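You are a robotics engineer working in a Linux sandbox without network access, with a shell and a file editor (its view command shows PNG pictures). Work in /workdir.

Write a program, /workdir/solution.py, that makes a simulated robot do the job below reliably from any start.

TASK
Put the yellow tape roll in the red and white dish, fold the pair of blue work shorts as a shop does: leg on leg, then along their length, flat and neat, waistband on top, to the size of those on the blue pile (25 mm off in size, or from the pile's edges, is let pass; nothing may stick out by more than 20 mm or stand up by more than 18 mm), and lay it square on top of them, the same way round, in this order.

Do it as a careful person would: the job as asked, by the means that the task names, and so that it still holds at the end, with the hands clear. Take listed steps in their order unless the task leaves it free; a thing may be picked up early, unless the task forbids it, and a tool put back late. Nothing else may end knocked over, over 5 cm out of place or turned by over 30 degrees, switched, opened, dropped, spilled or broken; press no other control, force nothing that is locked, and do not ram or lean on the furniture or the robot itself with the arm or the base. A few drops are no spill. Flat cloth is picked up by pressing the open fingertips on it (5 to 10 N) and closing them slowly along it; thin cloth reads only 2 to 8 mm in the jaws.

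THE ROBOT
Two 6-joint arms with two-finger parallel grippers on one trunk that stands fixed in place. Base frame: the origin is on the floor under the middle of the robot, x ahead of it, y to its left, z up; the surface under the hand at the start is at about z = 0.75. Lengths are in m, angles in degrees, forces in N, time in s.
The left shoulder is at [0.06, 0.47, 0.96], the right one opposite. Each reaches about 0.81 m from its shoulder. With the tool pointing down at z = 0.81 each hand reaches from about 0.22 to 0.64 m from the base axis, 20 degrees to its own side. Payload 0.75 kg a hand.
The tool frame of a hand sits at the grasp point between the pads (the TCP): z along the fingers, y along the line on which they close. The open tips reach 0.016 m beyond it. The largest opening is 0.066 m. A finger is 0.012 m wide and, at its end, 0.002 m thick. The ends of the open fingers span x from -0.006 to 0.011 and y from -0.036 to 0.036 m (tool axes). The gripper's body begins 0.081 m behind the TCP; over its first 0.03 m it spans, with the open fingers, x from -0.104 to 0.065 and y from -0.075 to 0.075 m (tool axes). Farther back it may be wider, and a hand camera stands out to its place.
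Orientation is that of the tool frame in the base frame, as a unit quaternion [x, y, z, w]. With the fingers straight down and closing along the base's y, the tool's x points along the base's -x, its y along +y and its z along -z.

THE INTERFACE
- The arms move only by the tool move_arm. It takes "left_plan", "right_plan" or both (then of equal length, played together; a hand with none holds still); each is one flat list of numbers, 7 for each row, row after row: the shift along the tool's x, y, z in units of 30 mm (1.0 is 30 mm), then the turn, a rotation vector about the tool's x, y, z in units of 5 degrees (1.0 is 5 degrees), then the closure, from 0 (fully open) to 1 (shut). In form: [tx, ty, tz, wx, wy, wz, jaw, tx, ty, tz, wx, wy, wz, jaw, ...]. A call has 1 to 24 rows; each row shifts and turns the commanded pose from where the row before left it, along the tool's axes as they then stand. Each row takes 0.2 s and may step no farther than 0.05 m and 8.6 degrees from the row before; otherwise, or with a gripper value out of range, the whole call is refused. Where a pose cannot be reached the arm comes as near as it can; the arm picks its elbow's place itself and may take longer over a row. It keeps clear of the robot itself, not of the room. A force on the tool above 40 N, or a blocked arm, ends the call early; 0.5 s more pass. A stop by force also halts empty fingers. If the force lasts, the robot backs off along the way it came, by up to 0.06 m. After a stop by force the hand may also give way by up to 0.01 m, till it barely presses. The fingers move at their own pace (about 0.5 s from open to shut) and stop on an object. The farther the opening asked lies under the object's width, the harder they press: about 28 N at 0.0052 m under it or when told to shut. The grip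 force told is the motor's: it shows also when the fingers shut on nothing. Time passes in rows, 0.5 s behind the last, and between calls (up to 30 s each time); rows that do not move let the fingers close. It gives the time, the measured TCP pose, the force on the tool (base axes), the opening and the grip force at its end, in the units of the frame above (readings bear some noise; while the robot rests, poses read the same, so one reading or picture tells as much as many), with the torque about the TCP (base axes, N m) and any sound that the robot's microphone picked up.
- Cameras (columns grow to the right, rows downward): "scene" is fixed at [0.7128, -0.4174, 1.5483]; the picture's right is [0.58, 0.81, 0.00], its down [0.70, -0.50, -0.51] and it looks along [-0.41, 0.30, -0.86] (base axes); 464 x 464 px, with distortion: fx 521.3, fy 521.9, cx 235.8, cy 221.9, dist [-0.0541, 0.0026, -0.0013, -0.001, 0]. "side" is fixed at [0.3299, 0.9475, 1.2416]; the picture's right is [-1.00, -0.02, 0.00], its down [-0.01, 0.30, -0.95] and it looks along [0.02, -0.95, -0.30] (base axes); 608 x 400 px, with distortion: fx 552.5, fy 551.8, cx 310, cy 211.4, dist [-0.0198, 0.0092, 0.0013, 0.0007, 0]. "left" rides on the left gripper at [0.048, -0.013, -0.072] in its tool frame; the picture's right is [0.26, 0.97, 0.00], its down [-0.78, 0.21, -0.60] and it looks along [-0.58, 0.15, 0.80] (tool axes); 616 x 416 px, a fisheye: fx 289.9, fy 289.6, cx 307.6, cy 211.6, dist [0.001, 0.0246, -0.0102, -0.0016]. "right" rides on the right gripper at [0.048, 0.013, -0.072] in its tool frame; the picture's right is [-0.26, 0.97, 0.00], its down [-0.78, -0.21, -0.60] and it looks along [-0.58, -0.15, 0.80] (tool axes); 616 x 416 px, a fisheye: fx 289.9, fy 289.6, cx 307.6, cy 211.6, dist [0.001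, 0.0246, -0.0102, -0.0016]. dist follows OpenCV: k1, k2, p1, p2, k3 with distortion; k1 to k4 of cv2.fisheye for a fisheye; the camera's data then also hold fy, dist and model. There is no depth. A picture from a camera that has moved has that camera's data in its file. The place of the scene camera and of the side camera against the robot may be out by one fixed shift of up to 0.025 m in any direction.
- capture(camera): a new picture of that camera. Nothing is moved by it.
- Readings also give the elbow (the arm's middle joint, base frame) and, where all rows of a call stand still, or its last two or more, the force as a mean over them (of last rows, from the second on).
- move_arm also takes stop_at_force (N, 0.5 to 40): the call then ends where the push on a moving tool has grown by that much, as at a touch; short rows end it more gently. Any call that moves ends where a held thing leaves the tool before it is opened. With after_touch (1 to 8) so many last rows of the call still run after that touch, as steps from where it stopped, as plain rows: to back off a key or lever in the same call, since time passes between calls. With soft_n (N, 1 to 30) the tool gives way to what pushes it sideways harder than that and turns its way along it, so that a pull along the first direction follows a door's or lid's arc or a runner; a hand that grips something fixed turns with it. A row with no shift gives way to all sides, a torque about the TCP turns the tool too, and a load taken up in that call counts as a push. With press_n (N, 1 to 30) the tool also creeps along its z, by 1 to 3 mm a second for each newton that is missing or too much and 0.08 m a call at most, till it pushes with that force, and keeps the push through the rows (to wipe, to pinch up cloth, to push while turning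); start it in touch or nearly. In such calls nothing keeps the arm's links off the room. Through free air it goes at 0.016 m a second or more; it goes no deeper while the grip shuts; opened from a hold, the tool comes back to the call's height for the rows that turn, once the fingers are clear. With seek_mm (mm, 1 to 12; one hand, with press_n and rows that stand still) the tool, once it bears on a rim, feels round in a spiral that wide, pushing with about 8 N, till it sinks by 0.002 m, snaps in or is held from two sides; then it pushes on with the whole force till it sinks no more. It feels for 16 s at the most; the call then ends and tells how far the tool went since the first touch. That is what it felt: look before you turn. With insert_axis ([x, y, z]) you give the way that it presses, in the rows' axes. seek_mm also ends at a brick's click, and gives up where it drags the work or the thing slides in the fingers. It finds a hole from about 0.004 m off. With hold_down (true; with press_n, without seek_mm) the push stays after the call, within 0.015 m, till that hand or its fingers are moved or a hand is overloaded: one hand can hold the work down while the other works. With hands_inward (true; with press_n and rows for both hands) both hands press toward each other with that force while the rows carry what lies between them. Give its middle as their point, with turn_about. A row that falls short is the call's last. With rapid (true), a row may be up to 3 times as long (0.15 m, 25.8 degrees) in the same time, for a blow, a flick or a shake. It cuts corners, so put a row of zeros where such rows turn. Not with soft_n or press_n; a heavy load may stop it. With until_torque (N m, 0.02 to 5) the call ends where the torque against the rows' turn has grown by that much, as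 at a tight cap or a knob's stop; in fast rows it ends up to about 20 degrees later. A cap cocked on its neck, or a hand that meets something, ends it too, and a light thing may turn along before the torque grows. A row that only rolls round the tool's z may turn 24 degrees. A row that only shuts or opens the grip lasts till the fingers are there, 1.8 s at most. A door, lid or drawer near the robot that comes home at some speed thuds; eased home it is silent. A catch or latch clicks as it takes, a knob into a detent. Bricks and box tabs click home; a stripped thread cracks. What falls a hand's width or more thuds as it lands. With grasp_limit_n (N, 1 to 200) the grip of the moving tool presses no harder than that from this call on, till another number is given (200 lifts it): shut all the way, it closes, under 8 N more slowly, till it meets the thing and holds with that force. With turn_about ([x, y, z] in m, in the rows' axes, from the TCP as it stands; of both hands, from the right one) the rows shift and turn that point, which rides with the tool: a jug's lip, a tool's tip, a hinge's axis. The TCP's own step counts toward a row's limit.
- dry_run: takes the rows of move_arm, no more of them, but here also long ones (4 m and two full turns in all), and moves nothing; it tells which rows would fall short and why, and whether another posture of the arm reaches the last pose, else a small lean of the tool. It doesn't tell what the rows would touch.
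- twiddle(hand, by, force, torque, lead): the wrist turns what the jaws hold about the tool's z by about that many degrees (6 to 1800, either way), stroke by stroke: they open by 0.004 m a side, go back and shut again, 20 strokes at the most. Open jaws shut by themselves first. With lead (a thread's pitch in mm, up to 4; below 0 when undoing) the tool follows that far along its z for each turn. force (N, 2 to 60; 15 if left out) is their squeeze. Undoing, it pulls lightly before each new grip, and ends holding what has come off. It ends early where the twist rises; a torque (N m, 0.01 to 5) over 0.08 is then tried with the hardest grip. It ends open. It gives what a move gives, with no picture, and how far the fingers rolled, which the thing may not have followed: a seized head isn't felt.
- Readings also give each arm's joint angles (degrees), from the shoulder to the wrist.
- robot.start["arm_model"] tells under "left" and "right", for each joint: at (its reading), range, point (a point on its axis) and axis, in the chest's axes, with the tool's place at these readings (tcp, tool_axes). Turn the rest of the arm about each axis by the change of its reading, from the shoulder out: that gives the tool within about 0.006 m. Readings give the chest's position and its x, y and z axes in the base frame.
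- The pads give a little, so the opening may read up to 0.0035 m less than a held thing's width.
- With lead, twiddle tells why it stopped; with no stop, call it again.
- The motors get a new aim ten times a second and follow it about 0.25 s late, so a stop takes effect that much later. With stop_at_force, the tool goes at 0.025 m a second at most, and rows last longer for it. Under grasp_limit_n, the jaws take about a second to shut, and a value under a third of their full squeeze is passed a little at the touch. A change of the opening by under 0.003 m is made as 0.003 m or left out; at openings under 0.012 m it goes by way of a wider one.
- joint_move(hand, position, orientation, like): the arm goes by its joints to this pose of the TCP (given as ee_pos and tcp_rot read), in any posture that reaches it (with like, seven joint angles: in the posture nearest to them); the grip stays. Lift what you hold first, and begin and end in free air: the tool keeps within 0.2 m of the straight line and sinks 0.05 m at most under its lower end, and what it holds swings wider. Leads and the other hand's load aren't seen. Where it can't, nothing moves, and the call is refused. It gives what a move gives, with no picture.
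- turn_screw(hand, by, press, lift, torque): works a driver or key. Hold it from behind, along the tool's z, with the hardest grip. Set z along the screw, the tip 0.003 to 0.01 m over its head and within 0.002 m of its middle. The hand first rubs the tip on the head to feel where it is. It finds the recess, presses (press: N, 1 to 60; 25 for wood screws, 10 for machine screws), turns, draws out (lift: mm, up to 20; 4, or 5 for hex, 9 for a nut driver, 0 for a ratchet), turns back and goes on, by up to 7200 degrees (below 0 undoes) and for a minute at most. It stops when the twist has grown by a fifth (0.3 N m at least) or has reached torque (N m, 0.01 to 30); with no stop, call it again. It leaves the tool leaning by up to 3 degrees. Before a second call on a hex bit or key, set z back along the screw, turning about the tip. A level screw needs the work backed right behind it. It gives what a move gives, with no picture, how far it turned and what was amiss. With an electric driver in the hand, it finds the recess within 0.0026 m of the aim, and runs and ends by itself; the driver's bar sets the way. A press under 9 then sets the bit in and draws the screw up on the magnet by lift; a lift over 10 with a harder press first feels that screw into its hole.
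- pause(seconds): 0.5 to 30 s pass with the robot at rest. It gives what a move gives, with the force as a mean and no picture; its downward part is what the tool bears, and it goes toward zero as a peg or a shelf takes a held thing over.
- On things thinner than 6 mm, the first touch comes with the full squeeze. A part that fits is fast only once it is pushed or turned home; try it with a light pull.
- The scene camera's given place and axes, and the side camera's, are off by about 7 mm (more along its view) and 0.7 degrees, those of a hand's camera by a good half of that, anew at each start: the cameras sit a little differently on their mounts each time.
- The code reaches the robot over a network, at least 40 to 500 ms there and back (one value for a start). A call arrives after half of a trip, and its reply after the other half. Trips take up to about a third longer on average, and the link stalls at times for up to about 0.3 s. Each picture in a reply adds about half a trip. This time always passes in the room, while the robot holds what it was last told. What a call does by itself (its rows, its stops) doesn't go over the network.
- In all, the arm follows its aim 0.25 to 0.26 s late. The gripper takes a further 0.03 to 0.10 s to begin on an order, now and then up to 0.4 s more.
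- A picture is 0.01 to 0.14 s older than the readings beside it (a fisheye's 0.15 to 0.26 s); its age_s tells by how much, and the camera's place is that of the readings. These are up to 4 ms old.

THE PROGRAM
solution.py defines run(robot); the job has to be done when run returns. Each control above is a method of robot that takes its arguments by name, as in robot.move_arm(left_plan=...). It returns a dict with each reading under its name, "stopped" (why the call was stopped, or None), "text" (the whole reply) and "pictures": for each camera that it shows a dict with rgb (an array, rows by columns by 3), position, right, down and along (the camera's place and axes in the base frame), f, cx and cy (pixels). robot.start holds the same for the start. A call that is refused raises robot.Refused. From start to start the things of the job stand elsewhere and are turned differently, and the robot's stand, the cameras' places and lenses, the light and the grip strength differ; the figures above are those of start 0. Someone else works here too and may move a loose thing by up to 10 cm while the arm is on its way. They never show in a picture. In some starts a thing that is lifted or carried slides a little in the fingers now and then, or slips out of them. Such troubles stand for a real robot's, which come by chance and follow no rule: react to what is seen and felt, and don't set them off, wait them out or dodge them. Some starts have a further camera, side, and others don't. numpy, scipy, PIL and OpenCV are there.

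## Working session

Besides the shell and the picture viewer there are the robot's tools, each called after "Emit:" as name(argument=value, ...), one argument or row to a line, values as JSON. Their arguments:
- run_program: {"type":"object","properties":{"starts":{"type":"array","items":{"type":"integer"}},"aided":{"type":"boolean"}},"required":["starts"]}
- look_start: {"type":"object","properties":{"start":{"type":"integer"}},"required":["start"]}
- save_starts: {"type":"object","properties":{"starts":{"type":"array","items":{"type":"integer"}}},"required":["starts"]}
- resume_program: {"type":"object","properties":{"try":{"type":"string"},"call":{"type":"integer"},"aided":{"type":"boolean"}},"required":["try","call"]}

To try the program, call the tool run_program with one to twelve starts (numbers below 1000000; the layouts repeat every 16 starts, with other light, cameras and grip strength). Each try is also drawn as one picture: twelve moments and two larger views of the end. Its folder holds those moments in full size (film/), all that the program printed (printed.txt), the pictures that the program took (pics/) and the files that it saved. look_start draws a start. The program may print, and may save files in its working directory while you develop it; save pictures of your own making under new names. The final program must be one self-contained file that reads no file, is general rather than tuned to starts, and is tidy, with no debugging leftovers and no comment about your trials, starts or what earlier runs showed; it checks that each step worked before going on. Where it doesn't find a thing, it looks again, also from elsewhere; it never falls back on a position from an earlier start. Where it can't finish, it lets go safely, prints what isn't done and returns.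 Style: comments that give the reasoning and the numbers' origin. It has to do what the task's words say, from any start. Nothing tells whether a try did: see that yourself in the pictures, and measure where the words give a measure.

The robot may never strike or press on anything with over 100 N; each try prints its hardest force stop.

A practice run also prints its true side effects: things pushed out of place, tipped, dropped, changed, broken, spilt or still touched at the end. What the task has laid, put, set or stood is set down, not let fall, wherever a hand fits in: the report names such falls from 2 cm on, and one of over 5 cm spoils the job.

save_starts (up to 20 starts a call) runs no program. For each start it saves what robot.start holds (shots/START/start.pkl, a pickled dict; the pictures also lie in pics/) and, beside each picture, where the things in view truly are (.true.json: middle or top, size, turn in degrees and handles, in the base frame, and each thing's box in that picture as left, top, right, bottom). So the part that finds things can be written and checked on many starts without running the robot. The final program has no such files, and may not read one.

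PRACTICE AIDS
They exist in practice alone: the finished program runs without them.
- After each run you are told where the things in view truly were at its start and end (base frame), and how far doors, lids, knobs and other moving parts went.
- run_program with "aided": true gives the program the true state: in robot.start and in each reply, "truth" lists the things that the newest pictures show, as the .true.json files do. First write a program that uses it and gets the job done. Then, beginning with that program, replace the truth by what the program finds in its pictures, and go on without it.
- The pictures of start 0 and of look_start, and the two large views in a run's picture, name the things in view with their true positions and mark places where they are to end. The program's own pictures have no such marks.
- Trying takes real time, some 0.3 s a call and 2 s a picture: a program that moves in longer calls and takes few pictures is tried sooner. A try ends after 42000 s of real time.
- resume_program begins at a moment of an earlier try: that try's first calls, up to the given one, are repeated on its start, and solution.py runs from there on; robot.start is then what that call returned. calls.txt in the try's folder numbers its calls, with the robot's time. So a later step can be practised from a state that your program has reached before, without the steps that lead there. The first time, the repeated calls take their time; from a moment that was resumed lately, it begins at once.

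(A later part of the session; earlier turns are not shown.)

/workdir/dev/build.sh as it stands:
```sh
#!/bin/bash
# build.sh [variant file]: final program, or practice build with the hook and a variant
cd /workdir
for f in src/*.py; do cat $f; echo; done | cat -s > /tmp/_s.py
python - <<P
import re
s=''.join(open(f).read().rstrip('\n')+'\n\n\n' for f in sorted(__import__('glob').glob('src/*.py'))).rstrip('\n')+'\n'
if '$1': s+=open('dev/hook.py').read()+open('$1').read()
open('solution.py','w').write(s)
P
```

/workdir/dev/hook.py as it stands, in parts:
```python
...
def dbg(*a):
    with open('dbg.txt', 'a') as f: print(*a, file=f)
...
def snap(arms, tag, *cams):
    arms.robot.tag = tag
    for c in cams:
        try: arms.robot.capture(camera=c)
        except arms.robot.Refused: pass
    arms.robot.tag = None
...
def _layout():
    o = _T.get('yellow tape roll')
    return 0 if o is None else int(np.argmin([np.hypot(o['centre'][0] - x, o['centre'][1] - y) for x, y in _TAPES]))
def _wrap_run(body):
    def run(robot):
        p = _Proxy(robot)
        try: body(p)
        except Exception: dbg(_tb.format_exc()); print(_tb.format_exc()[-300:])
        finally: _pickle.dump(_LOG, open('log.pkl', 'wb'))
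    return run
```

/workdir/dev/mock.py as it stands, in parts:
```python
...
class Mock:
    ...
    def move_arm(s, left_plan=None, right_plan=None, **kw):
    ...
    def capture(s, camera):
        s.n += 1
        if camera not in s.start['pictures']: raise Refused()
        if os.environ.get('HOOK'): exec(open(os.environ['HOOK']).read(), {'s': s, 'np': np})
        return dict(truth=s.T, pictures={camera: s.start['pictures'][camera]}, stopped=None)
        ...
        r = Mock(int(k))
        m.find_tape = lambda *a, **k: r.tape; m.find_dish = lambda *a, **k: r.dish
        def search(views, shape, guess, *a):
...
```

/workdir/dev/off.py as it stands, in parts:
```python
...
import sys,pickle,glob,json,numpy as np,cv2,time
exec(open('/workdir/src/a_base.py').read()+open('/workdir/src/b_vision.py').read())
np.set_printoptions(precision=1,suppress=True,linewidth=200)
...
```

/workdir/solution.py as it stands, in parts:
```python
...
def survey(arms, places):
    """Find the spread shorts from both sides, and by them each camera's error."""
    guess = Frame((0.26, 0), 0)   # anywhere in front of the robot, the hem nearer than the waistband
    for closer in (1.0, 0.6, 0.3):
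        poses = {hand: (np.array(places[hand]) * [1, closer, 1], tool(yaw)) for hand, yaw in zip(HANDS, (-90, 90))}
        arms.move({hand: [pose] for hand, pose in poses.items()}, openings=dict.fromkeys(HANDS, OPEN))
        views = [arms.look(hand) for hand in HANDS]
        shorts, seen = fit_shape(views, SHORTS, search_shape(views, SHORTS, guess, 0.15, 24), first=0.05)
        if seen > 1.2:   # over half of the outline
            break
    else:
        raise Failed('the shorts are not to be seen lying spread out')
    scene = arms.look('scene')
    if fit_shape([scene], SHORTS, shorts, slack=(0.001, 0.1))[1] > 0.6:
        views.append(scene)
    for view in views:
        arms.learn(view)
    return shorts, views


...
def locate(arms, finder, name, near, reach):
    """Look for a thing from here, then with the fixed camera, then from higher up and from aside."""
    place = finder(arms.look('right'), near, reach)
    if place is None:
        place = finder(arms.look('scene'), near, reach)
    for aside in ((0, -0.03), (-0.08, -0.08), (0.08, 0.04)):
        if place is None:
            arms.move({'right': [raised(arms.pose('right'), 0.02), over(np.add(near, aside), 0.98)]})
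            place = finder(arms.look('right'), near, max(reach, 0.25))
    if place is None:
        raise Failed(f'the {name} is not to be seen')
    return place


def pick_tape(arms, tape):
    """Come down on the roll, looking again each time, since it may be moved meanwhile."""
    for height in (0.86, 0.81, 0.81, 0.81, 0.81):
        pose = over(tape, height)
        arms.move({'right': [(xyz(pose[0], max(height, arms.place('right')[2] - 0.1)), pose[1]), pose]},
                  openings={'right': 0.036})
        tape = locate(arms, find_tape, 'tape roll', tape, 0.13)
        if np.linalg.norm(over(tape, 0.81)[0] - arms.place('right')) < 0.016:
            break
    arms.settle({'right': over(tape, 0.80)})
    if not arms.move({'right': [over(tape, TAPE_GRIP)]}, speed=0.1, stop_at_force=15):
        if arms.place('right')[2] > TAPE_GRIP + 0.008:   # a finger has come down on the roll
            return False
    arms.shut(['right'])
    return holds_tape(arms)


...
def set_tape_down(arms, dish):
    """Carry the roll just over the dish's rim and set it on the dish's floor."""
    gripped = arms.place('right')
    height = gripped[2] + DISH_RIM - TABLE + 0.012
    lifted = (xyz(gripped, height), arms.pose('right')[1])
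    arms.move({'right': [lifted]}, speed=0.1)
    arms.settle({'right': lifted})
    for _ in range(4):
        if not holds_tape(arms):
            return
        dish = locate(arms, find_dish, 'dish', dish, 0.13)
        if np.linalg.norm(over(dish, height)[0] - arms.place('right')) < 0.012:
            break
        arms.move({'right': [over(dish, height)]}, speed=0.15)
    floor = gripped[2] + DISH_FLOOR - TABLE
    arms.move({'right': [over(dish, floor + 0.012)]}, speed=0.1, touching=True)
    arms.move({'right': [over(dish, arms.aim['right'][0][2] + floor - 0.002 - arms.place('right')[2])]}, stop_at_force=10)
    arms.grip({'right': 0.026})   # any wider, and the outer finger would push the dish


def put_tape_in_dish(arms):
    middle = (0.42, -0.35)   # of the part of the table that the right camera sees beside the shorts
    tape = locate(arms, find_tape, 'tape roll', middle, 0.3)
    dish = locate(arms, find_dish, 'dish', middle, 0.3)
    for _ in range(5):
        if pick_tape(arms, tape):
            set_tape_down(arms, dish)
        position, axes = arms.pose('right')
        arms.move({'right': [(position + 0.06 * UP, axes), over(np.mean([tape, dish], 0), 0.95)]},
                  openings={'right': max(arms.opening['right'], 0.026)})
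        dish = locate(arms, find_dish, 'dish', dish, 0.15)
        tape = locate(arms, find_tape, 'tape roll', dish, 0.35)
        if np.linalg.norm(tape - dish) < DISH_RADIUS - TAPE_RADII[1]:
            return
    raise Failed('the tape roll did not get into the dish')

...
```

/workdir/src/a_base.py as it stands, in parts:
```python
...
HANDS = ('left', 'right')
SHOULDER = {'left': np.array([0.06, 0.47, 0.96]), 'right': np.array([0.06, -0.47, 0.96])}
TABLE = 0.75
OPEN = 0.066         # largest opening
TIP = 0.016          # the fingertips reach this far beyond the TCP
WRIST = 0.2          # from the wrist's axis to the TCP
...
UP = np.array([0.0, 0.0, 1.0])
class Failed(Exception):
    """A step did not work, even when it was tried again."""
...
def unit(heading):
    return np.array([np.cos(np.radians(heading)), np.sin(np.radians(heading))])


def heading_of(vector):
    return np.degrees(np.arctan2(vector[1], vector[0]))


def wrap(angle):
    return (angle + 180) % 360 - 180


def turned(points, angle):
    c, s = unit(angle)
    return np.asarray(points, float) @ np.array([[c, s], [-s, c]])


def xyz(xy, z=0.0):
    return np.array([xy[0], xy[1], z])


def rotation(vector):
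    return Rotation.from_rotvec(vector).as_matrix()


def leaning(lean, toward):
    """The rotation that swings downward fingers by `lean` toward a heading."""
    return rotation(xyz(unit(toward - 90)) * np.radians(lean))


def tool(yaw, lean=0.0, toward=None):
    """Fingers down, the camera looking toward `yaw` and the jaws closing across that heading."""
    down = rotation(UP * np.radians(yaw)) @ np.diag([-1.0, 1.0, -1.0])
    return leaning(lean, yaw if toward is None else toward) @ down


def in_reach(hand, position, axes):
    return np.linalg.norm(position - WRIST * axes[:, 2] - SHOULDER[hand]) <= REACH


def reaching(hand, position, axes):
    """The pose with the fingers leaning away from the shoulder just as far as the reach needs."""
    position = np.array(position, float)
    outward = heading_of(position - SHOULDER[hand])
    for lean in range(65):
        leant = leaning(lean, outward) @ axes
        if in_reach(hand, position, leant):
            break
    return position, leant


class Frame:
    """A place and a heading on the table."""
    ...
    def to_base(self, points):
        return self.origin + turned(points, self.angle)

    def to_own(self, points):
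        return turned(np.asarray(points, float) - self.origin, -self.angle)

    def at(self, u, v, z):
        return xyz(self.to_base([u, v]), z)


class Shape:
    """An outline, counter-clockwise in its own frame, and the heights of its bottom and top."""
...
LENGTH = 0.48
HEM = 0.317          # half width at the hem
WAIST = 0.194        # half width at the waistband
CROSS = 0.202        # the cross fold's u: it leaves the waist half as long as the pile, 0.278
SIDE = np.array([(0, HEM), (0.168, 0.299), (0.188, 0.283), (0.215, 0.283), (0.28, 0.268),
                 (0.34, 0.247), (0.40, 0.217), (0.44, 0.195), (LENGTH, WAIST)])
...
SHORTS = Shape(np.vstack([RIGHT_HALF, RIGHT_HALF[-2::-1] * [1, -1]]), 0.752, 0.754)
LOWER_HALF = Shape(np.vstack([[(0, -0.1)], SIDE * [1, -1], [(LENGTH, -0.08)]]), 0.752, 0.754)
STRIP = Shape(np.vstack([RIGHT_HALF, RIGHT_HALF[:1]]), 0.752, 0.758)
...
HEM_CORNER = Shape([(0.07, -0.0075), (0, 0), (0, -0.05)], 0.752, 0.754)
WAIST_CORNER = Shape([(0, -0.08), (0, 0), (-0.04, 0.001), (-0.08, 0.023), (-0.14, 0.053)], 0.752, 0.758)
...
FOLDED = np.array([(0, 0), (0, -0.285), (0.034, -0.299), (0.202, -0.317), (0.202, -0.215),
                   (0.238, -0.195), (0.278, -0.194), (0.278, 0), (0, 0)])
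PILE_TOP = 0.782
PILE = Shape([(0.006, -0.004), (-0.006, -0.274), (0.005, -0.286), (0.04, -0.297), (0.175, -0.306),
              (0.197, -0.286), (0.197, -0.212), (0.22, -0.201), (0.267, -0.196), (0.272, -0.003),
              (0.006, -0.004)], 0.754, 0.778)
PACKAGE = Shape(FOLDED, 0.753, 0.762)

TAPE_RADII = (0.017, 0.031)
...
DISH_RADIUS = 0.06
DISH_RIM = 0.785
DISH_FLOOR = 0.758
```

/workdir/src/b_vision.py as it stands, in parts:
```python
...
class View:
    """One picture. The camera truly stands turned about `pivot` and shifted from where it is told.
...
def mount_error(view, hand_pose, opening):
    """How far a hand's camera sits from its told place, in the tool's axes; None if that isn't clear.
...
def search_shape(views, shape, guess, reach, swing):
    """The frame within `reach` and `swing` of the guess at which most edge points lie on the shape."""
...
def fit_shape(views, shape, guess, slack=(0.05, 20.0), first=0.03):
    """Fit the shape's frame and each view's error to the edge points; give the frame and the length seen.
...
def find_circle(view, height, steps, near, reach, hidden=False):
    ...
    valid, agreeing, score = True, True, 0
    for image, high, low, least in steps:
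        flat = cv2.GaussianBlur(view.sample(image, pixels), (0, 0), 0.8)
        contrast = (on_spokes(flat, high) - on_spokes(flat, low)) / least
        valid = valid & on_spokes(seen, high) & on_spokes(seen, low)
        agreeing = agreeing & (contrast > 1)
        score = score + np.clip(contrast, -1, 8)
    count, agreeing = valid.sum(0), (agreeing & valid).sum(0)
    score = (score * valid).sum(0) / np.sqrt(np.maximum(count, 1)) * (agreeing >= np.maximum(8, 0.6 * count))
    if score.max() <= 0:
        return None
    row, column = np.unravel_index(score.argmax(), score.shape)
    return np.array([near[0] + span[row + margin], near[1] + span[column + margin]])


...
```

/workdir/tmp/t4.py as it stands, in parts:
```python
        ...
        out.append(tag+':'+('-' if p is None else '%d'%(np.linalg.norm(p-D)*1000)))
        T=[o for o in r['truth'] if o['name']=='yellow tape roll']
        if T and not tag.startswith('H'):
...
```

```bash
cd /workdir; sed -i 's/np.maximum(8, 0.6 \* count)/np.maximum(6, 0.6 * count)/' src/b_vision.py; python tmp/t4.py | grep -v tape
python - <<'E'
s=open('src/a_base.py').read()
s=s.replace('''def reaching(hand, position, axes):
    """The pose with the fingers leaning away from the shoulder just as far as the reach needs."""
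    position = np.array(position, float)
    outward = heading_of(position - SHOULDER[hand])
    for lean in range(65):
        leant = leaning(lean, outward) @ axes
        if in_reach(hand, position, leant):
            break
    return position, leant
''','''def reaching(hand, position, axes, toward=None):
    """The pose with the fingers leaning, away from the shoulder if not told, just as far as the reach needs."""
    position = np.array(position, float)
    toward = heading_of(position - SHOULDER[hand]) if toward is None else toward
    for lean in range(65):
        leant = leaning(lean, toward) @ axes
        if in_reach(hand, position, leant):
            break
    return position, leant


def tips_at(point, axes, side=0.0):
    """The pose that puts the fingertips on a point; their middle lies 3 mm along the tool's x."""
    return point - axes @ [0.003, side, TIP], axes


def raised(pose, height):
    return pose[0] + height * UP, pose[1]


def trailing(axis, step, length):
    """The heading of a cloth's axis after its front was drawn by a step: it swings into line like a trailer."""
    way = heading_of(step)
    lag = np.tan(np.radians(wrap(way - axis)) / 2) * np.exp(-np.linalg.norm(step) / length)
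    return way - 2 * np.degrees(np.arctan(lag))
''')
s=s.replace("PACKAGE = Shape(FOLDED, 0.753, 0.762)","# The sides that stay on the table while the folded pair is drawn by its corner.\nTRAILING_SIDES = Shape(np.vstack([[(0, -0.2)], FOLDED[1:-2], [(0.278, -0.05)]]), 0.753, 0.762)")
open('src/a_base.py','w').write(s)
E
cat > src/c_arms.py <<'E'
# ---------------------------------------------------------------- the arms

STICKING = np.radians(0.9)   # friction keeps the shoulder this far behind its aim
STICKING_TORQUE = 2.4        # N m, which is what that much lag presses with


def turn_between(start, end):
    """The rotation vector, in the first tool's axes, that leads to the second."""
    return Rotation.from_matrix(start.T @ end).as_rotvec()


def upper_arm_angle(hand, position, axes):
    wrist = position - WRIST * axes[:, 2] - SHOULDER[hand]
    distance = np.linalg.norm(wrist)
    return np.degrees(np.arcsin(wrist[2] / distance) + np.arccos(min(distance / 0.606, 1)))


def shoulder_lag(hand, position):
    """How far the TCP would rise if the shoulder rose by its lag."""
    offset = position - SHOULDER[hand]
    return STICKING * np.cross(xyz(unit(heading_of(offset) - 90)), offset)


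class Arms:
    """Takes the hands to poses (position, axes) and takes pictures.

    A hand truly stands turned by several degrees from its reading, enough to lift one open finger
    8 mm off the table. Fits to the shorts measure that twist; all poses given here allow for it.
    """

    def __init__(self, robot):
        self.robot = robot
        self.reading = robot.start
        self.aim = {hand: self.told(hand) for hand in HANDS}
        self.lead = dict.fromkeys(HANDS, 0.0)   # how many shoulder lags the command lies above the aim
        self.opening = dict.fromkeys(HANDS, OPEN)
        self.twists = {hand: [(SHOULDER[hand], np.zeros(3), np.radians([4.0, 4.0, 4.0]))] for hand in HANDS}
        self.mounts = {hand: [] for hand in HANDS}
        self.scene_error = (np.zeros(6), np.r_[np.radians([0.8] * 3), [0.015] * 3])
        for hand in HANDS:
            if hand in robot.start['pictures']:
                self.hand_view(hand, robot.start['pictures'][hand])

    def told(self, hand):
        return (np.array(self.reading[hand + '_ee_pos']),
                Rotation.from_quat(self.reading[hand + '_tcp_rot']).as_matrix())

    def twist(self, hand, position):
        """The twist expected at a place and its doubt; it drifts by some 4 degrees a metre."""
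        weights = np.array([1 / (doubt ** 2 + np.radians(4 * np.linalg.norm(position - place)) ** 2)
                            for place, _, doubt in self.twists[hand]])
        twist = (weights * [twist for _, twist, _ in self.twists[hand]]).sum(0) / weights.sum(0)
        return twist, np.hypot(weights.max(0) ** -0.5, np.radians(0.5))

    def pose(self, hand):
        position, axes = self.told(hand)
        return position, rotation(self.twist(hand, position)[0]) @ axes

    def place(self, hand):
        return self.told(hand)[0]

    def width(self, hand):
        return self.reading[hand + '_gripper_width']

    def hand_view(self, hand, picture):
        pose, mounts = self.told(hand), self.mounts[hand]
        twist, doubt = self.twist(hand, pose[0])
        view = View(hand, picture, np.r_[twist, 0, 0, 0], np.r_[doubt, [0.003] * 3], pose, self.width(hand))
        if self.width(hand) > 0.06 and len(mounts) < 3:
            mount = mount_error(view, pose, self.width(hand))
            mounts.extend([] if mount is None else [mount])
        if mounts:
            view.told += pose[1] @ np.median(mounts, 0)
        return view

    def look(self, camera):
        picture = self.robot.capture(camera=camera)['pictures'][camera]
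        return self.hand_view(camera, picture) if camera in HANDS else View(camera, picture, *self.scene_error)

    def learn(self, view):
        """Keep what a fit has shown about a camera."""
        if view.camera in HANDS:
            self.twists[view.camera].append((view.pivot, view.error[:3], view.doubt[:3]))
        else:
            self.scene_error = (view.error, np.hypot(view.doubt, np.r_[np.radians([0.1] * 3), [0.001] * 3]))

    def correct_aim(self, hand, share, turn_share=0.0):
        """Count the next rows from a share of the way to where the hand is, to make up for what it lacks."""
        (position, axes), (told, told_axes) = self.aim[hand], self.told(hand)
        self.aim[hand] = (position + share * (told - position),
                          axes @ rotation(turn_share * turn_between(axes, told_axes)))

    def send(self, rows, **options):
        for first in range(0, len(next(iter(rows.values()))), 24):
            plans = {hand + '_plan': np.ravel(own[first:first + 24]).tolist() for hand, own in rows.items()}
            self.reading = self.robot.move_arm(**plans, **options)
            for hand in rows:
                if self.reading['stopped']:   # the robot counts on from where it stopped
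                    self.aim[hand], self.lead[hand] = self.told(hand), 0.0
                elif 'press_n' in options:    # its command has crept on under the surface
                    self.correct_aim(hand, UP)
                    lever = np.linalg.norm((self.place(hand) - SHOULDER[hand])[:2])
                    self.lead[hand] = -1 - options['press_n'] * lever / STICKING_TORQUE
            if self.reading['stopped']:
                return False
        return True

    def step_to(self, hand, position, axes, pressing):
        """Move the aim to a pose; give the shift, the turn and the axes that the command starts from."""
        axes = rotation(-self.twist(hand, position)[0]) @ axes
        start, start_axes = self.aim[hand]
        shift = position - start
        if pressing:
            shift[2] = 0
        else:
            rise = upper_arm_angle(hand, position, axes) - upper_arm_angle(hand, start, start_axes)
            lead = np.clip(np.clip(self.lead[hand], -1, 1) + rise / 0.4, -1, 1)
            shift += lead * shoulder_lag(hand, position) - self.lead[hand] * shoulder_lag(hand, start)
            self.lead[hand] = lead
        self.aim[hand] = (position, axes)
        return shift, turn_between(start_axes, axes), start_axes

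    def move(self, ways, speed=0.24, openings=None, touching=False, **options):
        """Take hands through their lists of poses, in step. False if the robot ended it early."""
        self.opening.update(openings or {})
        pressing = 'press_n' in options
        rows = {hand: [] for hand in ways}
        for index in range(max(map(len, ways.values()))):
            steps = {hand: self.step_to(hand, *way[min(index, len(way) - 1)], pressing) for hand, way in ways.items()}
            # A row takes 0.2 s and may turn by 8.6 degrees; its units are 30 mm and 5 degrees.
            count = int(np.ceil(max(max(np.linalg.norm(shift) / (0.2 * speed), np.degrees(np.linalg.norm(turn)) / 8.4, 1)
                                    for shift, turn, _ in steps.values())))
            for hand, (shift, turn, axes) in steps.items():
                for row in range(count):
                    own_shift = shift / count @ axes @ rotation(turn * row / count)
                    rows[hand].append([*own_shift / 0.03, *np.degrees(turn) / count / 5, 1 - self.opening[hand] / OPEN])
        if not self.send(rows, **options):
            return False
        if not (touching or pressing):
            for hand in ways:
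                self.correct_aim(hand, 0.6, 0.15)
        return True

    def settle(self, poses, within=0.004):
        """Make up for what the hands still lack of these poses."""
        for _ in range(2):
            off = [hand for hand in poses if np.linalg.norm(self.place(hand) - poses[hand][0]) > within]
            if not off:
                return
            for hand in off:
                self.correct_aim(hand, 1.0)
            self.move({hand: [poses[hand]] for hand in off})

    def grip(self, openings, rows=1, **options):
        """Change the openings in so many even steps, with the hands at rest."""
        plans = {hand: [[0] * 6 + [1 - step / OPEN] for step in np.linspace(self.opening[hand], opening, rows + 1)[1:]]
                 for hand, opening in openings.items()}
        self.opening.update(openings)
        return self.send(plans, **options)

    def shut(self, hands, rows=1, **options):
        """Shut the fingers; a call can end before they are there, so go on till they squeeze."""
        for _ in range(4):
            self.grip(dict.fromkeys(hands, 0.0), rows, **options)
            if all(self.reading[hand + '_grip_force'] > 15 and self.width(hand) < 0.02 for hand in hands):
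                return
            self.opening.update({hand: min(self.width(hand), OPEN) for hand in hands})
            rows = 1

    def touch(self, poses, force, **options):
        """Come straight down on these poses and creep on till the fingertips bear with that force."""
        self.settle({hand: raised(pose, 0.016) for hand, pose in poses.items()}, 0.005)
        self.move({hand: [pose] for hand, pose in poses.items()}, speed=0.12, touching=True)
        for _ in range(5):
            before = {hand: self.place(hand)[2] for hand in poses}
            self.grip({hand: self.opening[hand] for hand in poses}, 4, press_n=force, **options)
            # A joint that sticks in mid-air stands still too, so the height has to be right as well.
            if all(before[hand] - 0.004 < self.place(hand)[2] < poses[hand][0][2] + 0.009 for hand in poses):
                return

    def approach(self, poses, opening):
        self.move({hand: [raised(pose, 0.06), raised(pose, 0.016)] for hand, pose in poses.items()},
                  openings=dict.fromkeys(poses, opening))

    def pinch(self, poses, opening, force, rows):
        """Gather flat cloth into a ridge under each of these poses."""
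        self.approach(poses, opening)
        self.touch(poses, force)
        self.shut(poses, rows, press_n=force)

E
cat > src/d_tape.py <<'E'
# ---------------------------------------------------------------- looking round

PILE_VIEW = (np.array([0.38, 0.56, 1.13]), tool(-90))


def survey(arms, left, right):
    """Find the spread shorts from both sides, and by them each camera's error."""
    guess = Frame((0.26, 0), 0)   # anywhere in front of the robot, the hem nearer than the waistband
    for closer in (1.0, 0.7, 0.5):
        arms.move({'left': [(left * [1, closer, 1], tool(-90))], 'right': [(right * [1, closer, 1], tool(90))]},
                  openings=dict.fromkeys(HANDS, OPEN))
        views = [arms.look(hand) for hand in HANDS]
        shorts, seen = fit_shape(views, SHORTS, search_shape(views, SHORTS, guess, 0.15, 24), first=0.05)
        if seen > 1.1:   # half of the outline
            break
    else:
        raise Failed('the shorts are not to be seen lying spread out')
    scene = arms.look('scene')
    if fit_shape([scene], SHORTS, shorts, slack=(0.001, 0.1))[1] > 0.6:
        views.append(scene)
    for view in views:
        arms.learn(view)
    return shorts


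def find_pile(arms):
    """The pile stands beside the shorts, where only the left hand gets."""
    for aside in ((0, 0, 0), (0.08, 0, 0), (0, -0.12, 0)):
        arms.move({'left': [(PILE_VIEW[0] + aside, PILE_VIEW[1])]}, openings={'left': OPEN})
        views = [arms.look('left')]
        pile, seen = fit_shape(views, PILE, search_shape(views, PILE, Frame((0.28, 0.66), 0), 0.15, 24))
        if seen > 0.45:
            return pile
    raise Failed('the pile is not to be seen')


# ---------------------------------------------------------------- the tape roll

TAPE_GRIP = TABLE + 0.006
TAPE_OPENING = 0.042   # puts one finger in the middle of the hole


def over(place, height):
    """The right hand's pose with its fingertips at that height, astride the far wall of a roll there.

    The roll is only 4 mm narrower than the open jaws, so it is taken by its wall. The jaws close
    along x, which keeps them off the shorts beside it.
    """
    point = xyz(np.add(place, (np.mean(TAPE_RADII), 0)), height)
    return tips_at(point, reaching('right', point + TIP * UP, tool(90))[1])


def locate(arms, finder, name, near, reach):
    """Look for a thing from here, then with the fixed camera, then from higher up and from aside."""
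    place = finder(arms.look('right'), near, reach)
    if place is None:
        place = finder(arms.look('scene'), near, reach)
    for aside in ((0, -0.04), (-0.06, -0.1), (0.08, 0.04)):
        if place is None:
            spot = np.maximum(np.add(near, aside), (0.27, -0.52))
            arms.move({'right': [raised(arms.pose('right'), 0.02), over(spot, 0.97)]})
            place = finder(arms.look('right'), near, max(reach, 0.25))
    if place is None:
        raise Failed(f'the {name} is not to be seen')
    return place


def holds_tape(arms):
    return 0.008 < arms.width('right') < 0.02   # the wall is 14 mm thick


def pick_tape(arms, tape):
    """Come down on the roll, looking again each time, since it may be moved meanwhile."""
    hover = TABLE + 0.05
    for height in (hover + 0.05, hover, hover, hover, hover):
        arms.move({'right': [over(tape, height)]}, openings={'right': TAPE_OPENING})
        tape = locate(arms, find_tape, 'tape roll', tape, 0.13)
        if np.linalg.norm(over(tape, hover)[0] - arms.place('right')) < 0.016:
            break
    arms.move({'right': [over(tape, TABLE + 0.032)]})
    arms.settle({'right': over(tape, TABLE + 0.032)}, 0.003)
    grasp = over(tape, TAPE_GRIP)
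    arms.move({'right': [grasp]}, touching=True, stop_at_force=15)
    if arms.place('right')[2] > grasp[0][2] + 0.009:   # a finger has come down on the roll
        return False
    arms.shut(['right'])
    return holds_tape(arms)


def set_tape_down(arms, dish):
    """Carry the roll just over the dish's rim and set it on the dish's floor."""
    under_tips = arms.place('right')[2] - TIP - TABLE
    height = DISH_RIM + 0.013 + under_tips
    arms.move({'right': [raised(arms.pose('right'), DISH_RIM + 0.013 - TABLE)]}, speed=0.12)
    for _ in range(4):
        if not holds_tape(arms):
            return
        arms.move({'right': [over(dish, height)]}, speed=0.15)
        dish = locate(arms, find_dish, 'dish', dish, 0.13)
        if np.linalg.norm(over(dish, height)[0] - arms.place('right')) < 0.025:
            break
    floor = DISH_FLOOR + under_tips
    arms.move({'right': [over(dish, height), over(dish, floor + 0.013)]}, speed=0.12)
    arms.move({'right': [over(dish, floor - 0.002)]}, touching=True, stop_at_force=10)
    arms.grip({'right': 0.026})   # any wider, and the outer finger would push the dish


def put_tape_in_dish(arms):
    middle = np.array([0.42, -0.38])   # of the free part of the table to the right of the shorts
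    arms.move({'right': [over(middle - (0.02, 0.04), 1.0)]})
    tape = locate(arms, find_tape, 'tape roll', middle, 0.3)
    dish = locate(arms, find_dish, 'dish', middle, 0.3)
    for _ in range(5):
        if pick_tape(arms, tape):
            set_tape_down(arms, dish)
        arms.move({'right': [raised(arms.pose('right'), 0.06), over(dish + (0.04, -0.03), 0.96)]},
                  openings={'right': max(arms.opening['right'], 0.026)})
        dish = locate(arms, find_dish, 'dish', dish, 0.15)
        tape = locate(arms, find_tape, 'tape roll', dish, 0.35)
        if np.linalg.norm(tape - dish) < DISH_RADIUS - TAPE_RADII[1]:
            return
    raise Failed('the tape roll did not get into the dish')

E
cat > src/e_fold.py <<'E'
# ---------------------------------------------------------------- leg on leg
# The left leg goes onto the right one, which gives the pile's way round. Cloth stays flat where it
# is pulled and rucks where it is pushed, so the shorts are first drawn round by their left side
# till both hands can reach the right side, where that has to be laid.

CLOTH = TABLE + 0.002
HEM_OPENING = 0.046
HEM_FINGER = np.array([0.016, -0.008])   # the outer finger's place in the hem's corner
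HEM_CLOSING = -65                        # and the heading from it to the inner finger
SCOOP_LEAN, SCOOP_TOWARD = 42, -57
NECK_GOAL = np.array([0.41, 0.32])
SWEEP_RISE = 0.008


def holds_cloth(arms, hands, least=0.0008):
    return all(arms.width(hand) > least for hand in hands)


def find_corner(arms, hand, shape, guess, viewpoint):
    """Measure a corner from close by with the hand that is to take it."""
    for height in (0.0, 0.05, 0.1):
        position, axes = viewpoint(guess)
        arms.move({hand: [reaching(hand, position + height * UP, axes)]}, openings={hand: OPEN})
        views = [arms.look(hand)]
        corner, seen = fit_shape(views, shape, search_shape(views, shape, guess, 0.04, 20), first=0.015)
        if seen > 0.6 * shape.lengths.sum():
            return corner
    raise Failed('a corner of the shorts is not to be seen')


def draw_hem_in(arms, shorts):
    """Slide the left hem toward the middle, into the right hand's reach; say where its corner may be."""
    way = [tips_at(shorts.at(u, v, CLOTH), tool(shorts.angle + yaw))
           for u, v, yaw in ((0.049, 0.242, -90), (0.056, 0.137, -80), (0.081, 0.037, -68))]
    arms.approach({'left': way[0]}, 0.053)
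    arms.touch({'left': way[0]}, 4)
    arms.move({'left': way[1:]}, speed=0.12, press_n=4)
    arms.move({'left': [raised(way[-1], 0.1)]})
    return Frame(shorts.to_base((-0.003, 0.095)), shorts.angle + 25)


def scoop_pose(corner, inside):
    """The hand leaning sideways, its lower fingertip on the table `inside` of the waist's side."""
    toward = corner.angle + SCOOP_TOWARD
    return tips_at(corner.at(-0.026, -inside, TABLE), tool(toward + 90, SCOOP_LEAN, toward), OPEN / 2 + 0.001)


def take_waist(arms, corner):
    """Slide one finger under the waist's corner; a pinch would leave a lasting crease in the band.

    Gives the place of the grip in the shorts' frame.
    """
    for attempt in range(3):
        corner = find_corner(arms, 'left', WAIST_CORNER, corner, lambda at: raised(scoop_pose(at, -0.03), 0.09))
        start, end = scoop_pose(corner, -0.018), scoop_pose(corner, 0.028)
        push = dict(insert_axis=(-UP @ start[1]).tolist())
        arms.move({'left': [raised(start, 0.016)]})
        arms.touch({'left': start}, 3 + attempt, **push)
        # Friction on the table holds the soft arm back by some 15 mm.
        arms.move({'left': [scoop_pose(corner, 0.028 + 0.015)]}, speed=0.05, press_n=3 + attempt, **push)
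        inside = 0.028 + (corner.to_own(end[0][:2]) - corner.to_own(arms.place('left')[:2]))[1]
        arms.move({'left': [(arms.place('left'), end[1])]}, openings={'left': 0.0}, touching=True)
        arms.shut(['left'])
        if holds_cloth(arms, ['left']):
            return np.array([LENGTH - 0.026, WAIST - inside + 0.004])
        arms.move({'left': [raised(start, 0.03)]}, openings={'left': OPEN})
    raise Failed('the waist would not be picked up')


def hem_pose(corner):
    point = corner.at(*HEM_FINGER + HEM_OPENING / 2 * unit(HEM_CLOSING), CLOTH)
    yaw = corner.angle + HEM_CLOSING + 90
    # It leans only about the line on which the jaws close, so that both fingers bear alike.
    return tips_at(point, reaching('right', point + TIP * UP, tool(yaw), yaw)[1])


def take_hem(arms, corner):
    """Pinch the hem's corner; give the place of the grip in the shorts' frame."""
    for attempt in range(3):
        corner = find_corner(arms, 'right', HEM_CORNER, corner, lambda at: raised(hem_pose(at), 0.1))
        arms.pinch({'right': hem_pose(corner)}, HEM_OPENING, 7 + attempt, 2)
        if holds_cloth(arms, ['right']):
            # The leg hangs from where the inner finger came down.
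            return (0, HEM) + HEM_FINGER + HEM_OPENING * unit(HEM_CLOSING)
        arms.grip({'right': HEM_OPENING})
    raise Failed('the hem would not be picked up')


def flap_point(shorts, grip, angle, tautness=1.0, base=0.77):
    """Where a grip on the left half is when that stands at an angle from the table."""
    across, height = tautness * grip[1] * unit(angle)
    return shorts.at(grip[0], across, base + height)


def draw_round(arms, shorts, grips):
    """Lift the left half and draw the waist to the left; the right half swings after it. Give its frame."""
    neck = shorts.to_base((LENGTH, 0))
    hem_yaw = heading_of(-arms.pose('right')[1][:, 0])
    ways = {'left': [raised(arms.pose('left'), 0.03)],
            'right': [reaching('right', xyz(arms.place('right'), 0.86), tool(hem_yaw))]}
    for share in (0.1, 0.25, 0.5, 0.75, 1.0):
        step = share * (NECK_GOAL - neck)
        # The right half trails from the neck along a line 29 degrees off the middle seam.
        angle = trailing(shorts.angle + 29, step, 0.42) - 29
        moved = Frame(neck + step - LENGTH * unit(angle), angle)
        toward = angle + SCOOP_TOWARD - 18 * share
        ways['left'].append((flap_point(moved, grips['left'], 32), tool(toward + 90, SCOOP_LEAN - 22 * share, toward)))
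        ways['right'].append(reaching('right', flap_point(moved, grips['right'], 60 + 25 * share, 0.95),
                                      tool(hem_yaw + 15 * share)))
    arms.move(ways, speed=0.16)
    if not holds_cloth(arms, HANDS):
        raise Failed('the shorts slipped out of the fingers')
    found, seen = fit_shape([arms.look('scene')], LOWER_HALF, moved, slack=(0.03, 5))
    return found if seen > 0.25 else moved


def lay_flap(arms, shorts, grips):
    """Take the left half over the middle seam, a little slack, and lay it on the right one."""
    ways = {hand: [] for hand in HANDS}
    for angle, tautness, base in ((95, 0.9, 0.77), (130, 0.88, 0.77), (160, 0.93, 0.77), (180, 1.0, 0.79)):
        left, right = (flap_point(shorts, grips[hand], angle, tautness, base) for hand in HANDS)
        # The waist's edge has to end up pointing outward, so that hand leans back as far as it can.
        leans = [tool(shorts.angle, lean, shorts.angle + 90) for lean in range(min(25, angle - 90), -1, -1)]
        upright = reaching('left', left, tool(shorts.angle))[1]
        ways['left'].append((left, next((axes for axes in leans if in_reach('left', left, axes)), upright)))
        ways['right'].append(reaching('right', right, tool(shorts.angle - (90 + HEM_CLOSING) * (angle / 90 - 1))))
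    arms.move(ways, speed=0.16)
    arms.settle({hand: ways[hand][-1] for hand in HANDS}, 0.007)
    arms.grip({'left': 0.026, 'right': HEM_OPENING})
    clear = left + xyz(0.045 * unit(shorts.angle - 90), 0.004)
    arms.move({'left': [reaching('left', clear + height * UP, tool(shorts.angle)) for height in (0, 0.07)],
               'right': [raised(ways['right'][-1], height) for height in (0.03, 0.07)]}, speed=0.15)


def stroke_outward(arms, shorts, stations):
    """Brush outward just over the cloth; that unrolls an edge which stayed turned up, and drags nothing."""
    def pose(hand, inside, height):
        u = stations[hand]
        return reaching(hand, shorts.at(u, inside - np.interp(u, *SIDE.T), height), tool(shorts.angle - 90))

    starts = {hand: pose(hand, 0.15, CLOTH + TIP + 0.003) for hand in stations}
    arms.approach(starts, 0.04)
    arms.touch(starts, 2)
    heights = {hand: arms.place(hand)[2] + SWEEP_RISE for hand in stations}
    for inside in (0.15, 0.115, 0.075, 0.035, -0.005):
        arms.move({hand: [pose(hand, inside, heights[hand])] for hand in stations}, speed=0.12)
    arms.move({hand: [pose(hand, 0.015, heights[hand] + 0.06)] for hand in stations})


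def find_strip(arms, guess):
    for height in (1.05, 1.12):
        arms.move({'left': [reaching('left', guess.at(0.36, -0.03, height), tool(guess.angle - 90))],
                   'right': [reaching('right', guess.at(0.04, -0.2, height), tool(guess.angle + 90))]},
                  openings=dict.fromkeys(HANDS, OPEN))
        views = [arms.look(camera) for camera in HANDS + ('scene',)]
        strip, seen = fit_shape(views, STRIP, search_shape(views, STRIP, guess, 0.06, 10))
        if seen > 0.7:
            return strip
    raise Failed('the legs do not lie on each other')


def fold_leg_on_leg(arms, shorts):
    hem_corner = draw_hem_in(arms, shorts)
    # The slide draws the waist's corner some 20 mm toward the hem.
    grips = {'left': take_waist(arms, Frame(shorts.to_base((LENGTH - 0.02, WAIST)), shorts.angle + 5)),
             'right': take_hem(arms, hem_corner)}
    shorts = draw_round(arms, shorts, grips)
    lay_flap(arms, shorts, grips)
    stroke_outward(arms, shorts, {'left': 0.31, 'right': 0.05})
    pile = find_pile(arms)
    stroke_outward(arms, shorts, {'right': 0.17})
    return find_strip(arms, shorts), pile


# ---------------------------------------------------------------- along their length
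# Both hands pinch the line of the fold and lift it till both ends hang. Laid down backward, the
# legs go under and the waistband lies on top.

FOLD_GRIPS = {'left': -0.04, 'right': -0.25}   # v of each grip
FOUR_SHEETS = 0.0055                           # doubled in the jaws they read 6 mm or more, two of them under 5
LAID = Frame((0.42, 0.27), -45)                # as near to the pile as the right hand can lay it
LAY_DOWN = ((0.27, 1.04), (0.22, 0.99), (0.15, 0.94), (0.025, 0.815), (0.0, 0.795))   # u and z of the grips


def fold_axes(hand, angle):
    """The jaws across the fold. The hands face each other and lean apart, which leaves 40 mm between them."""
    return tool(angle + (-90 if hand == 'left' else 90), 12)


def fold_poses(frame, u, height):
    return {hand: reaching(hand, frame.at(u, v, height), fold_axes(hand, frame.angle)) for hand, v in FOLD_GRIPS.items()}


def pinch_fold(arms, strip):
    poses = {hand: tips_at(strip.at(CROSS, v, CLOTH + 0.003), fold_axes(hand, strip.angle))
             for hand, v in FOLD_GRIPS.items()}
    for force in (8, 10, 12):
        arms.pinch(poses, OPEN, force, 3)
        poses = {hand: pose for hand, pose in poses.items() if not holds_cloth(arms, [hand], FOUR_SHEETS)}
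        if not poses:
            return
        if force < 12:
            arms.grip(dict.fromkeys(poses, OPEN))
    if not holds_cloth(arms, HANDS):
        raise Failed('the shorts would not be pinched for the second fold')


def fold_along_length(arms, strip):
    """Ends with the left hand still holding the corner where the two folds meet."""
    pinch_fold(arms, strip)
    top = LAY_DOWN[0][1]
    lifted, hung = strip.to_base((CROSS + 0.09, 0)), LAID.to_base((LAY_DOWN[0][0], 0))
    stages = [fold_poses(strip, CROSS + 0.04, 0.92)]
    stages += [fold_poses(Frame(lifted + share * (hung - lifted), strip.angle + share * (LAID.angle - strip.angle)), 0, top)
               for share in np.linspace(0, 1, 5)]
    arms.move({hand: [stage[hand] for stage in stages] for hand in HANDS}, speed=0.18)
    stages = [fold_poses(LAID, u, height) for u, height in LAY_DOWN[1:]]
    arms.move({hand: [stage[hand] for stage in stages] for hand in HANDS}, speed=0.16)
    if not holds_cloth(arms, HANDS):
        raise Failed('the shorts slipped out of the fingers')
    arms.grip({'right': 0.033})
    arms.move({'right': [fold_poses(LAID, u, height)['right'] for u, height in ((-0.01, 0.835), (0.03, 0.93))]})

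E
cat > src/f_pile.py <<'E'
# ---------------------------------------------------------------- onto the pile
# Only the left hand gets to the pile. Hanging from one hand the shorts would fall into pleats, so
# they are drawn there by their lifted corner and steered like a trailer, while the right hand watches.

TOW_POINT = np.array([0.028, FOLD_GRIPS['left']])   # the pinch holds the first 28 mm upright
TOW_AXIS = 134       # from the middle of the cloth's friction to that point
TOW_LENGTH = 0.234   # from that point to where a sideways pull turns the cloth about
TOW_HEIGHT = 0.83
WATCHING = (np.array([0.37, -0.06, 1.08]), tool(88, 15))


def tow_plan(grip, angle, pile):
    """Places of the grip, and the shorts' headings there, on a way that ends square on the pile.

    The point that they turn about runs along their axis, so its way is a curve between two headings.
    Of many such curves the best ends square and never has the hand pull much across the axis.
    """
    share = np.linspace(0, 1, 41)[:, None]
    middle = FOLDED[:-1].mean(0)
    start = grip - TOW_LENGTH * unit(angle + TOW_AXIS)
    best_cost, best = np.inf, None
    for askew in np.arange(-20, 20.1, 1):
        final = pile.angle + askew + TOW_AXIS
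        end = pile.to_base(middle + turned(TOW_POINT - middle, askew)) - TOW_LENGTH * unit(final)
        for out, home in np.linalg.norm(end - start) * np.mgrid[0.2:0.6:0.1, 0.2:0.6:0.1].reshape(2, -1).T:
            legs = [out * unit(angle + TOW_AXIS), None, home * unit(final)]
            legs[1] = end - start - legs[0] - legs[2]
            # A cubic Bezier curve and its direction.
            rear = start + (1 - (1 - share) ** 3) * legs[0] + (3 - 2 * share) * share ** 2 * legs[1] + share ** 3 * legs[2]
            axes = heading_of(((1 - share) ** 2 * legs[0] + 2 * share * (1 - share) * legs[1] + share ** 2 * legs[2]).T)
            places = rear + TOW_LENGTH * unit(axes).T
            across = np.abs(wrap(heading_of(np.diff(places, axis=0).T) - axes[1:])).max()
            cost = (askew / 2) ** 2 + (across / 58) ** 12
            if cost < best_cost:
                best_cost, best = cost, (places, wrap(axes - TOW_AXIS))
    return best


def tow_pose(place, angle, height):
    return reaching('left', xyz(place, height), tool(angle - 90))


def watch_tow(arms, angle):
    """The shorts' heading as the right camera shows it, or the reckoned one if too little is seen."""
    guess = Frame(arms.place('left')[:2] - turned(TOW_POINT, angle), angle)
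    found, seen = fit_shape([arms.look('right')], TRAILING_SIDES, guess, slack=(0.012, 12), first=0.04)
    return found.angle if seen > 0.2 else angle


def draw_onto_pile(arms, pile):
    arms.move({'left': [tow_pose(arms.place('left'), LAID.angle, TOW_HEIGHT)], 'right': [WATCHING]},
              openings={'right': OPEN})
    view = arms.look('right')
    if fit_shape([view], PILE, pile, slack=(0.003, 0.5))[1] > 0.3:
        arms.learn(view)
    angle, remaining = LAID.angle, np.inf
    while remaining > 0:
        angle = watch_tow(arms, angle)
        places, angles = tow_plan(arms.place('left')[:2], angle, pile)
        run = np.r_[0, np.cumsum(np.linalg.norm(np.diff(places, axis=0), axis=1))]
        # Nearer than 0.12 m to the end, the shorts' edges can't be told from the pile's.
        stretch = run[-1] if run[-1] < 0.2 else min(0.16, run[-1] - 0.12)
        marks = np.linspace(0, stretch, int(stretch / 0.024) + 2)[1:]
        places, angles = np.c_[[np.interp(marks, run, values) for values in places.T]].T, np.interp(marks, run, angles)
        arms.move({'left': [tow_pose(*step, TOW_HEIGHT) for step in zip(places, angles)]}, speed=0.15)
        if not holds_cloth(arms, ['left']):
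            raise Failed('the shorts slipped out of the fingers')
        angle, remaining = angles[-1], run[-1] - stretch
    down = tow_pose(places[-1], angle, PILE_TOP + 0.04)
    arms.move({'left': [down]}, speed=0.1)
    arms.settle({'left': down})
    arms.grip({'left': 0.033})
    arms.move({'left': [tow_pose(places[-1] + back * unit(angle), angle, height)
                        for back, height in ((-0.01, PILE_TOP + 0.085), (0.03, PILE_TOP + 0.18))]})


def pat(arms, pile, u, v, force):
    pose = tips_at(pile.at(u, v, PILE_TOP + 0.012), tool(pile.angle))
    arms.approach({'left': pose}, OPEN)
    arms.touch({'left': pose}, force)
    arms.move({'left': [raised(pose, 0.06)]})

E
cat > dev/g2.py <<'E'
def _after(name, tag, *cams):
    fn = globals()[name]
    def wrapped(arms, *a, **k):
        r = fn(arms, *a, **k); dbg('==', name, *([r] if isinstance(r, np.ndarray) else [])); snap(arms, tag, *cams); return r
    globals()[name] = wrapped
_after('take_hem', 'gripped', 'left', 'right')
_after('lay_flap', 'released', 'scene')
_after('fold_along_length', 'fold2', 'scene', 'side')
_after('draw_onto_pile', 'placed', 'right')
def _body(robot):
    global LAID, TOW_HEIGHT
    arms = Arms(robot); k = _layout()
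    LAID = (Frame((0.49, 0.30), -58), Frame((0.42, 0.27), -40), Frame((0.33, 0.30), -18))[k % 3]
    TOW_HEIGHT = (0.825, 0.855)[k // 3 % 2]
    dbg('variant', LAID.origin, LAID.angle, TOW_HEIGHT)
    survey(arms, PILE_VIEW[0], np.array([0.38, -0.36, 1.1]))
    find_pile(arms)
    put_tape_in_dish(arms)
    shorts = survey(arms, np.array([0.40, 0.22, 1.1]), np.array([0.40, -0.22, 1.1]))
    dbg('mounts', {h: np.round(np.array(m) * 1000, 1).tolist() for h, m in arms.mounts.items()})
    strip, pile = fold_leg_on_leg(arms, shorts)
    fold_along_length(arms, strip)
    draw_onto_pile(arms, pile)
    arms.move({'left': [(pile.at(0.14, -0.08, 1.05), tool(-90))]}, openings={'left': OPEN}); snap(arms, 'above', 'left')
    for v in (-0.06, -0.225):
        pat(arms, pile, 0.016, v, 8)
        snap(arms, 'pat', 'right')
    arms.move({'left': [(pile.at(0.16, -0.15, 1.08), tool(0))]}); snap(arms, 'end', 'left', 'right')
run = _wrap_run(_body)
E
dev/build.sh dev/g2.py; rm -f /tmp/mock/dbg.txt; python dev/mock.py 0 1 2 3 4 5 9 10 11
```

```text
0 S:5 6:6 6:6 16:4 16:238 H16:- H12:- H19:368 S:6 H18:9 H18:- 8:16 8:14 23:100 24:- H23:- S:6 H2:9 H7:18 H0:6 11:9 11:3
1 S:16 5:3 5:3 20:- 20:- H19:- S:4 H0:8 9:4 9:3 18:- S:2
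2 S:7 6:3 6:3 14:3 14:- H14:- S:3 H0:11 H0:8 S:1 6:3 6:3 20:- S:1
3 S:7 4:5 4:5 23:- 23:- H23:- S:2 H0:5 H0:5 10:18 10:14 17:- S:4
4 S:27 6:6 6:4 23:- 23:- H23:203 H12:8 H0:0 11:7 11:6 19:- S:9
5 S:- 9:10 9:8 28:- 28:- 13:7 13:7 28:- 29:- 14:7 14:7 28:- 29:- 14:7 14:7 29:- 29:- 14:9 14:7 29:- 30:- 15:7
6 S:13 8:6 8:6 24:- 25:- H24:- S:9 H0:12 H0:8 S:8 11:6 11:7 21:- S:10
7 S:24 9:2 9:2 18:10 18:- H17:- S:2 H0:8 H0:4 8:2 8:1 22:- S:2
8 S:11 10:3 10:3 18:4 18:- H17:- S:5 H0:4 8:1 8:3 22:- S:7
9 S:23 7:5 7:5 19:- 19:- H18:- S:7 H1:1 9:6 9:5 21:- S:5
13 S:23 6:7 6:7 16:5 16:- H16:- S:13 H0:13 H1:7 S:13 7:1 7:19 20:- S:13
14 S:35 7:9 7:9 27:- 28:- H27:- S:10 H0:8 S:9 H0:8 S:9 12:11 12:12 20:- S:10
    slices_having_nans = np.isnan(arr[-1, ...])
                                  ~~~^^^^^^^^^
IndexError: index -1 is out of bounds for axis 0 with size 0

    slices_having_nans = np.isnan(arr[-1, ...])
                                  ~~~^^^^^^^^^
IndexError: index -1 is out of bounds for axis 0 with size 0

    slices_having_nans = np.isnan(arr[-1, ...])
                                  ~~~^^^^^^^^^
IndexError: index -1 is out of bounds for axis 0 with size 0

    slices_having_nans = np.isnan(arr[-1, ...])
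                                  ~~~^^^^^^^^^
IndexError: index -1 is out of bounds for axis 0 with size 0

    slices_having_nans = np.isnan(arr[-1, ...])
                                  ~~~^^^^^^^^^
IndexError: index -1 is out of bounds for axis 0 with size 0

    slices_having_nans = np.isnan(arr[-1, ...])
                                  ~~~^^^^^^^^^
IndexError: index -1 is out of bounds for axis 0 with size 0

    slices_having_nans = np.isnan(arr[-1, ...])
                                  ~~~^^^^^^^^^
IndexError: index -1 is out of bounds for axis 0 with size 0

    slices_having_nans = np.isnan(arr[-1, ...])
                                  ~~~^^^^^^^^^
IndexError: index -1 is out of bounds for axis 0 with size 0

    slices_having_nans = np.isnan(arr[-1, ...])
                                  ~~~^^^^^^^^^
IndexError: index -1 is out of bounds for axis 0 with size 0

11 3s; 
```

```bash
cd /workdir; sed -i 's/np.maximum(6, 0.6 \* count)/np.maximum(7, 0.6 * count)/' src/b_vision.py; python tmp/t4.py | grep -v tape | grep -o "H[0-2]:[-0-9]*\|[H0-9]*:[0-9][0-9][0-9]" | tr '\n' ' '; echo
sed -i 's/        m.find_tape = lambda/        m.mount_error = lambda *a: None; m.find_tape = lambda/' dev/mock.py; dev/build.sh dev/g2.py; rm -f /tmp/mock/dbg.txt; python dev/mock.py 0 1 2 3 4 5 9 10 11 2>&1 | tail -40
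```

```text
16:236 H2:9 H0:6 H0:8 H0:- H0:- H0:5 H0:5 H0:0 H0:15 H0:- H0:8 H0:4 H0:4 H1:1 H0:13 H1:- H0:10 H0:- 
0 149s; 1 149s; 2 148s; 3 150s; 4 149s; 5 149s; 9 152s; 10 151s; 11 149s; 
draw_round:876 right reach starts [0, 1, 2, 3, 4, 5, 9, 10, 11] e.g. 0.602
find_strip:918 right roll starts [0, 1, 2, 3, 4, 5, 9, 10, 11] e.g. -170
approach:633 hands starts [0, 1, 2, 3, 4, 5, 9, 10, 11] e.g. 0.044
touch:623 hands starts [0, 1, 2, 3, 4, 5, 9, 10, 11] e.g. 0.04
touch:624 hands starts [0, 1, 2, 3, 4, 5, 9, 10, 11] e.g. 0.044
touch:627 hands starts [0, 1, 2, 3, 4, 5, 9, 10, 11] e.g. 0.044
pinch_fold:964 hands starts [0, 1, 2, 3, 4, 5, 9, 10, 11] e.g. 0.044
fold_along_length:982 hands starts [0, 1, 2, 3, 4, 5, 9, 10, 11] e.g. 0.046
fold_along_length:982 right reach starts [0, 1, 2, 3, 4, 5, 9, 10, 11] e.g. 0.6
fold_along_length:984 hands starts [0, 1, 2, 3, 4, 5, 9, 10, 11] e.g. 0.049
fold_along_length:987 hands starts [1, 2, 4, 5, 10, 11] e.g. 0.044
fold_along_length:988 hands starts [1, 2, 4, 5, 10, 11] e.g. 0.042
```

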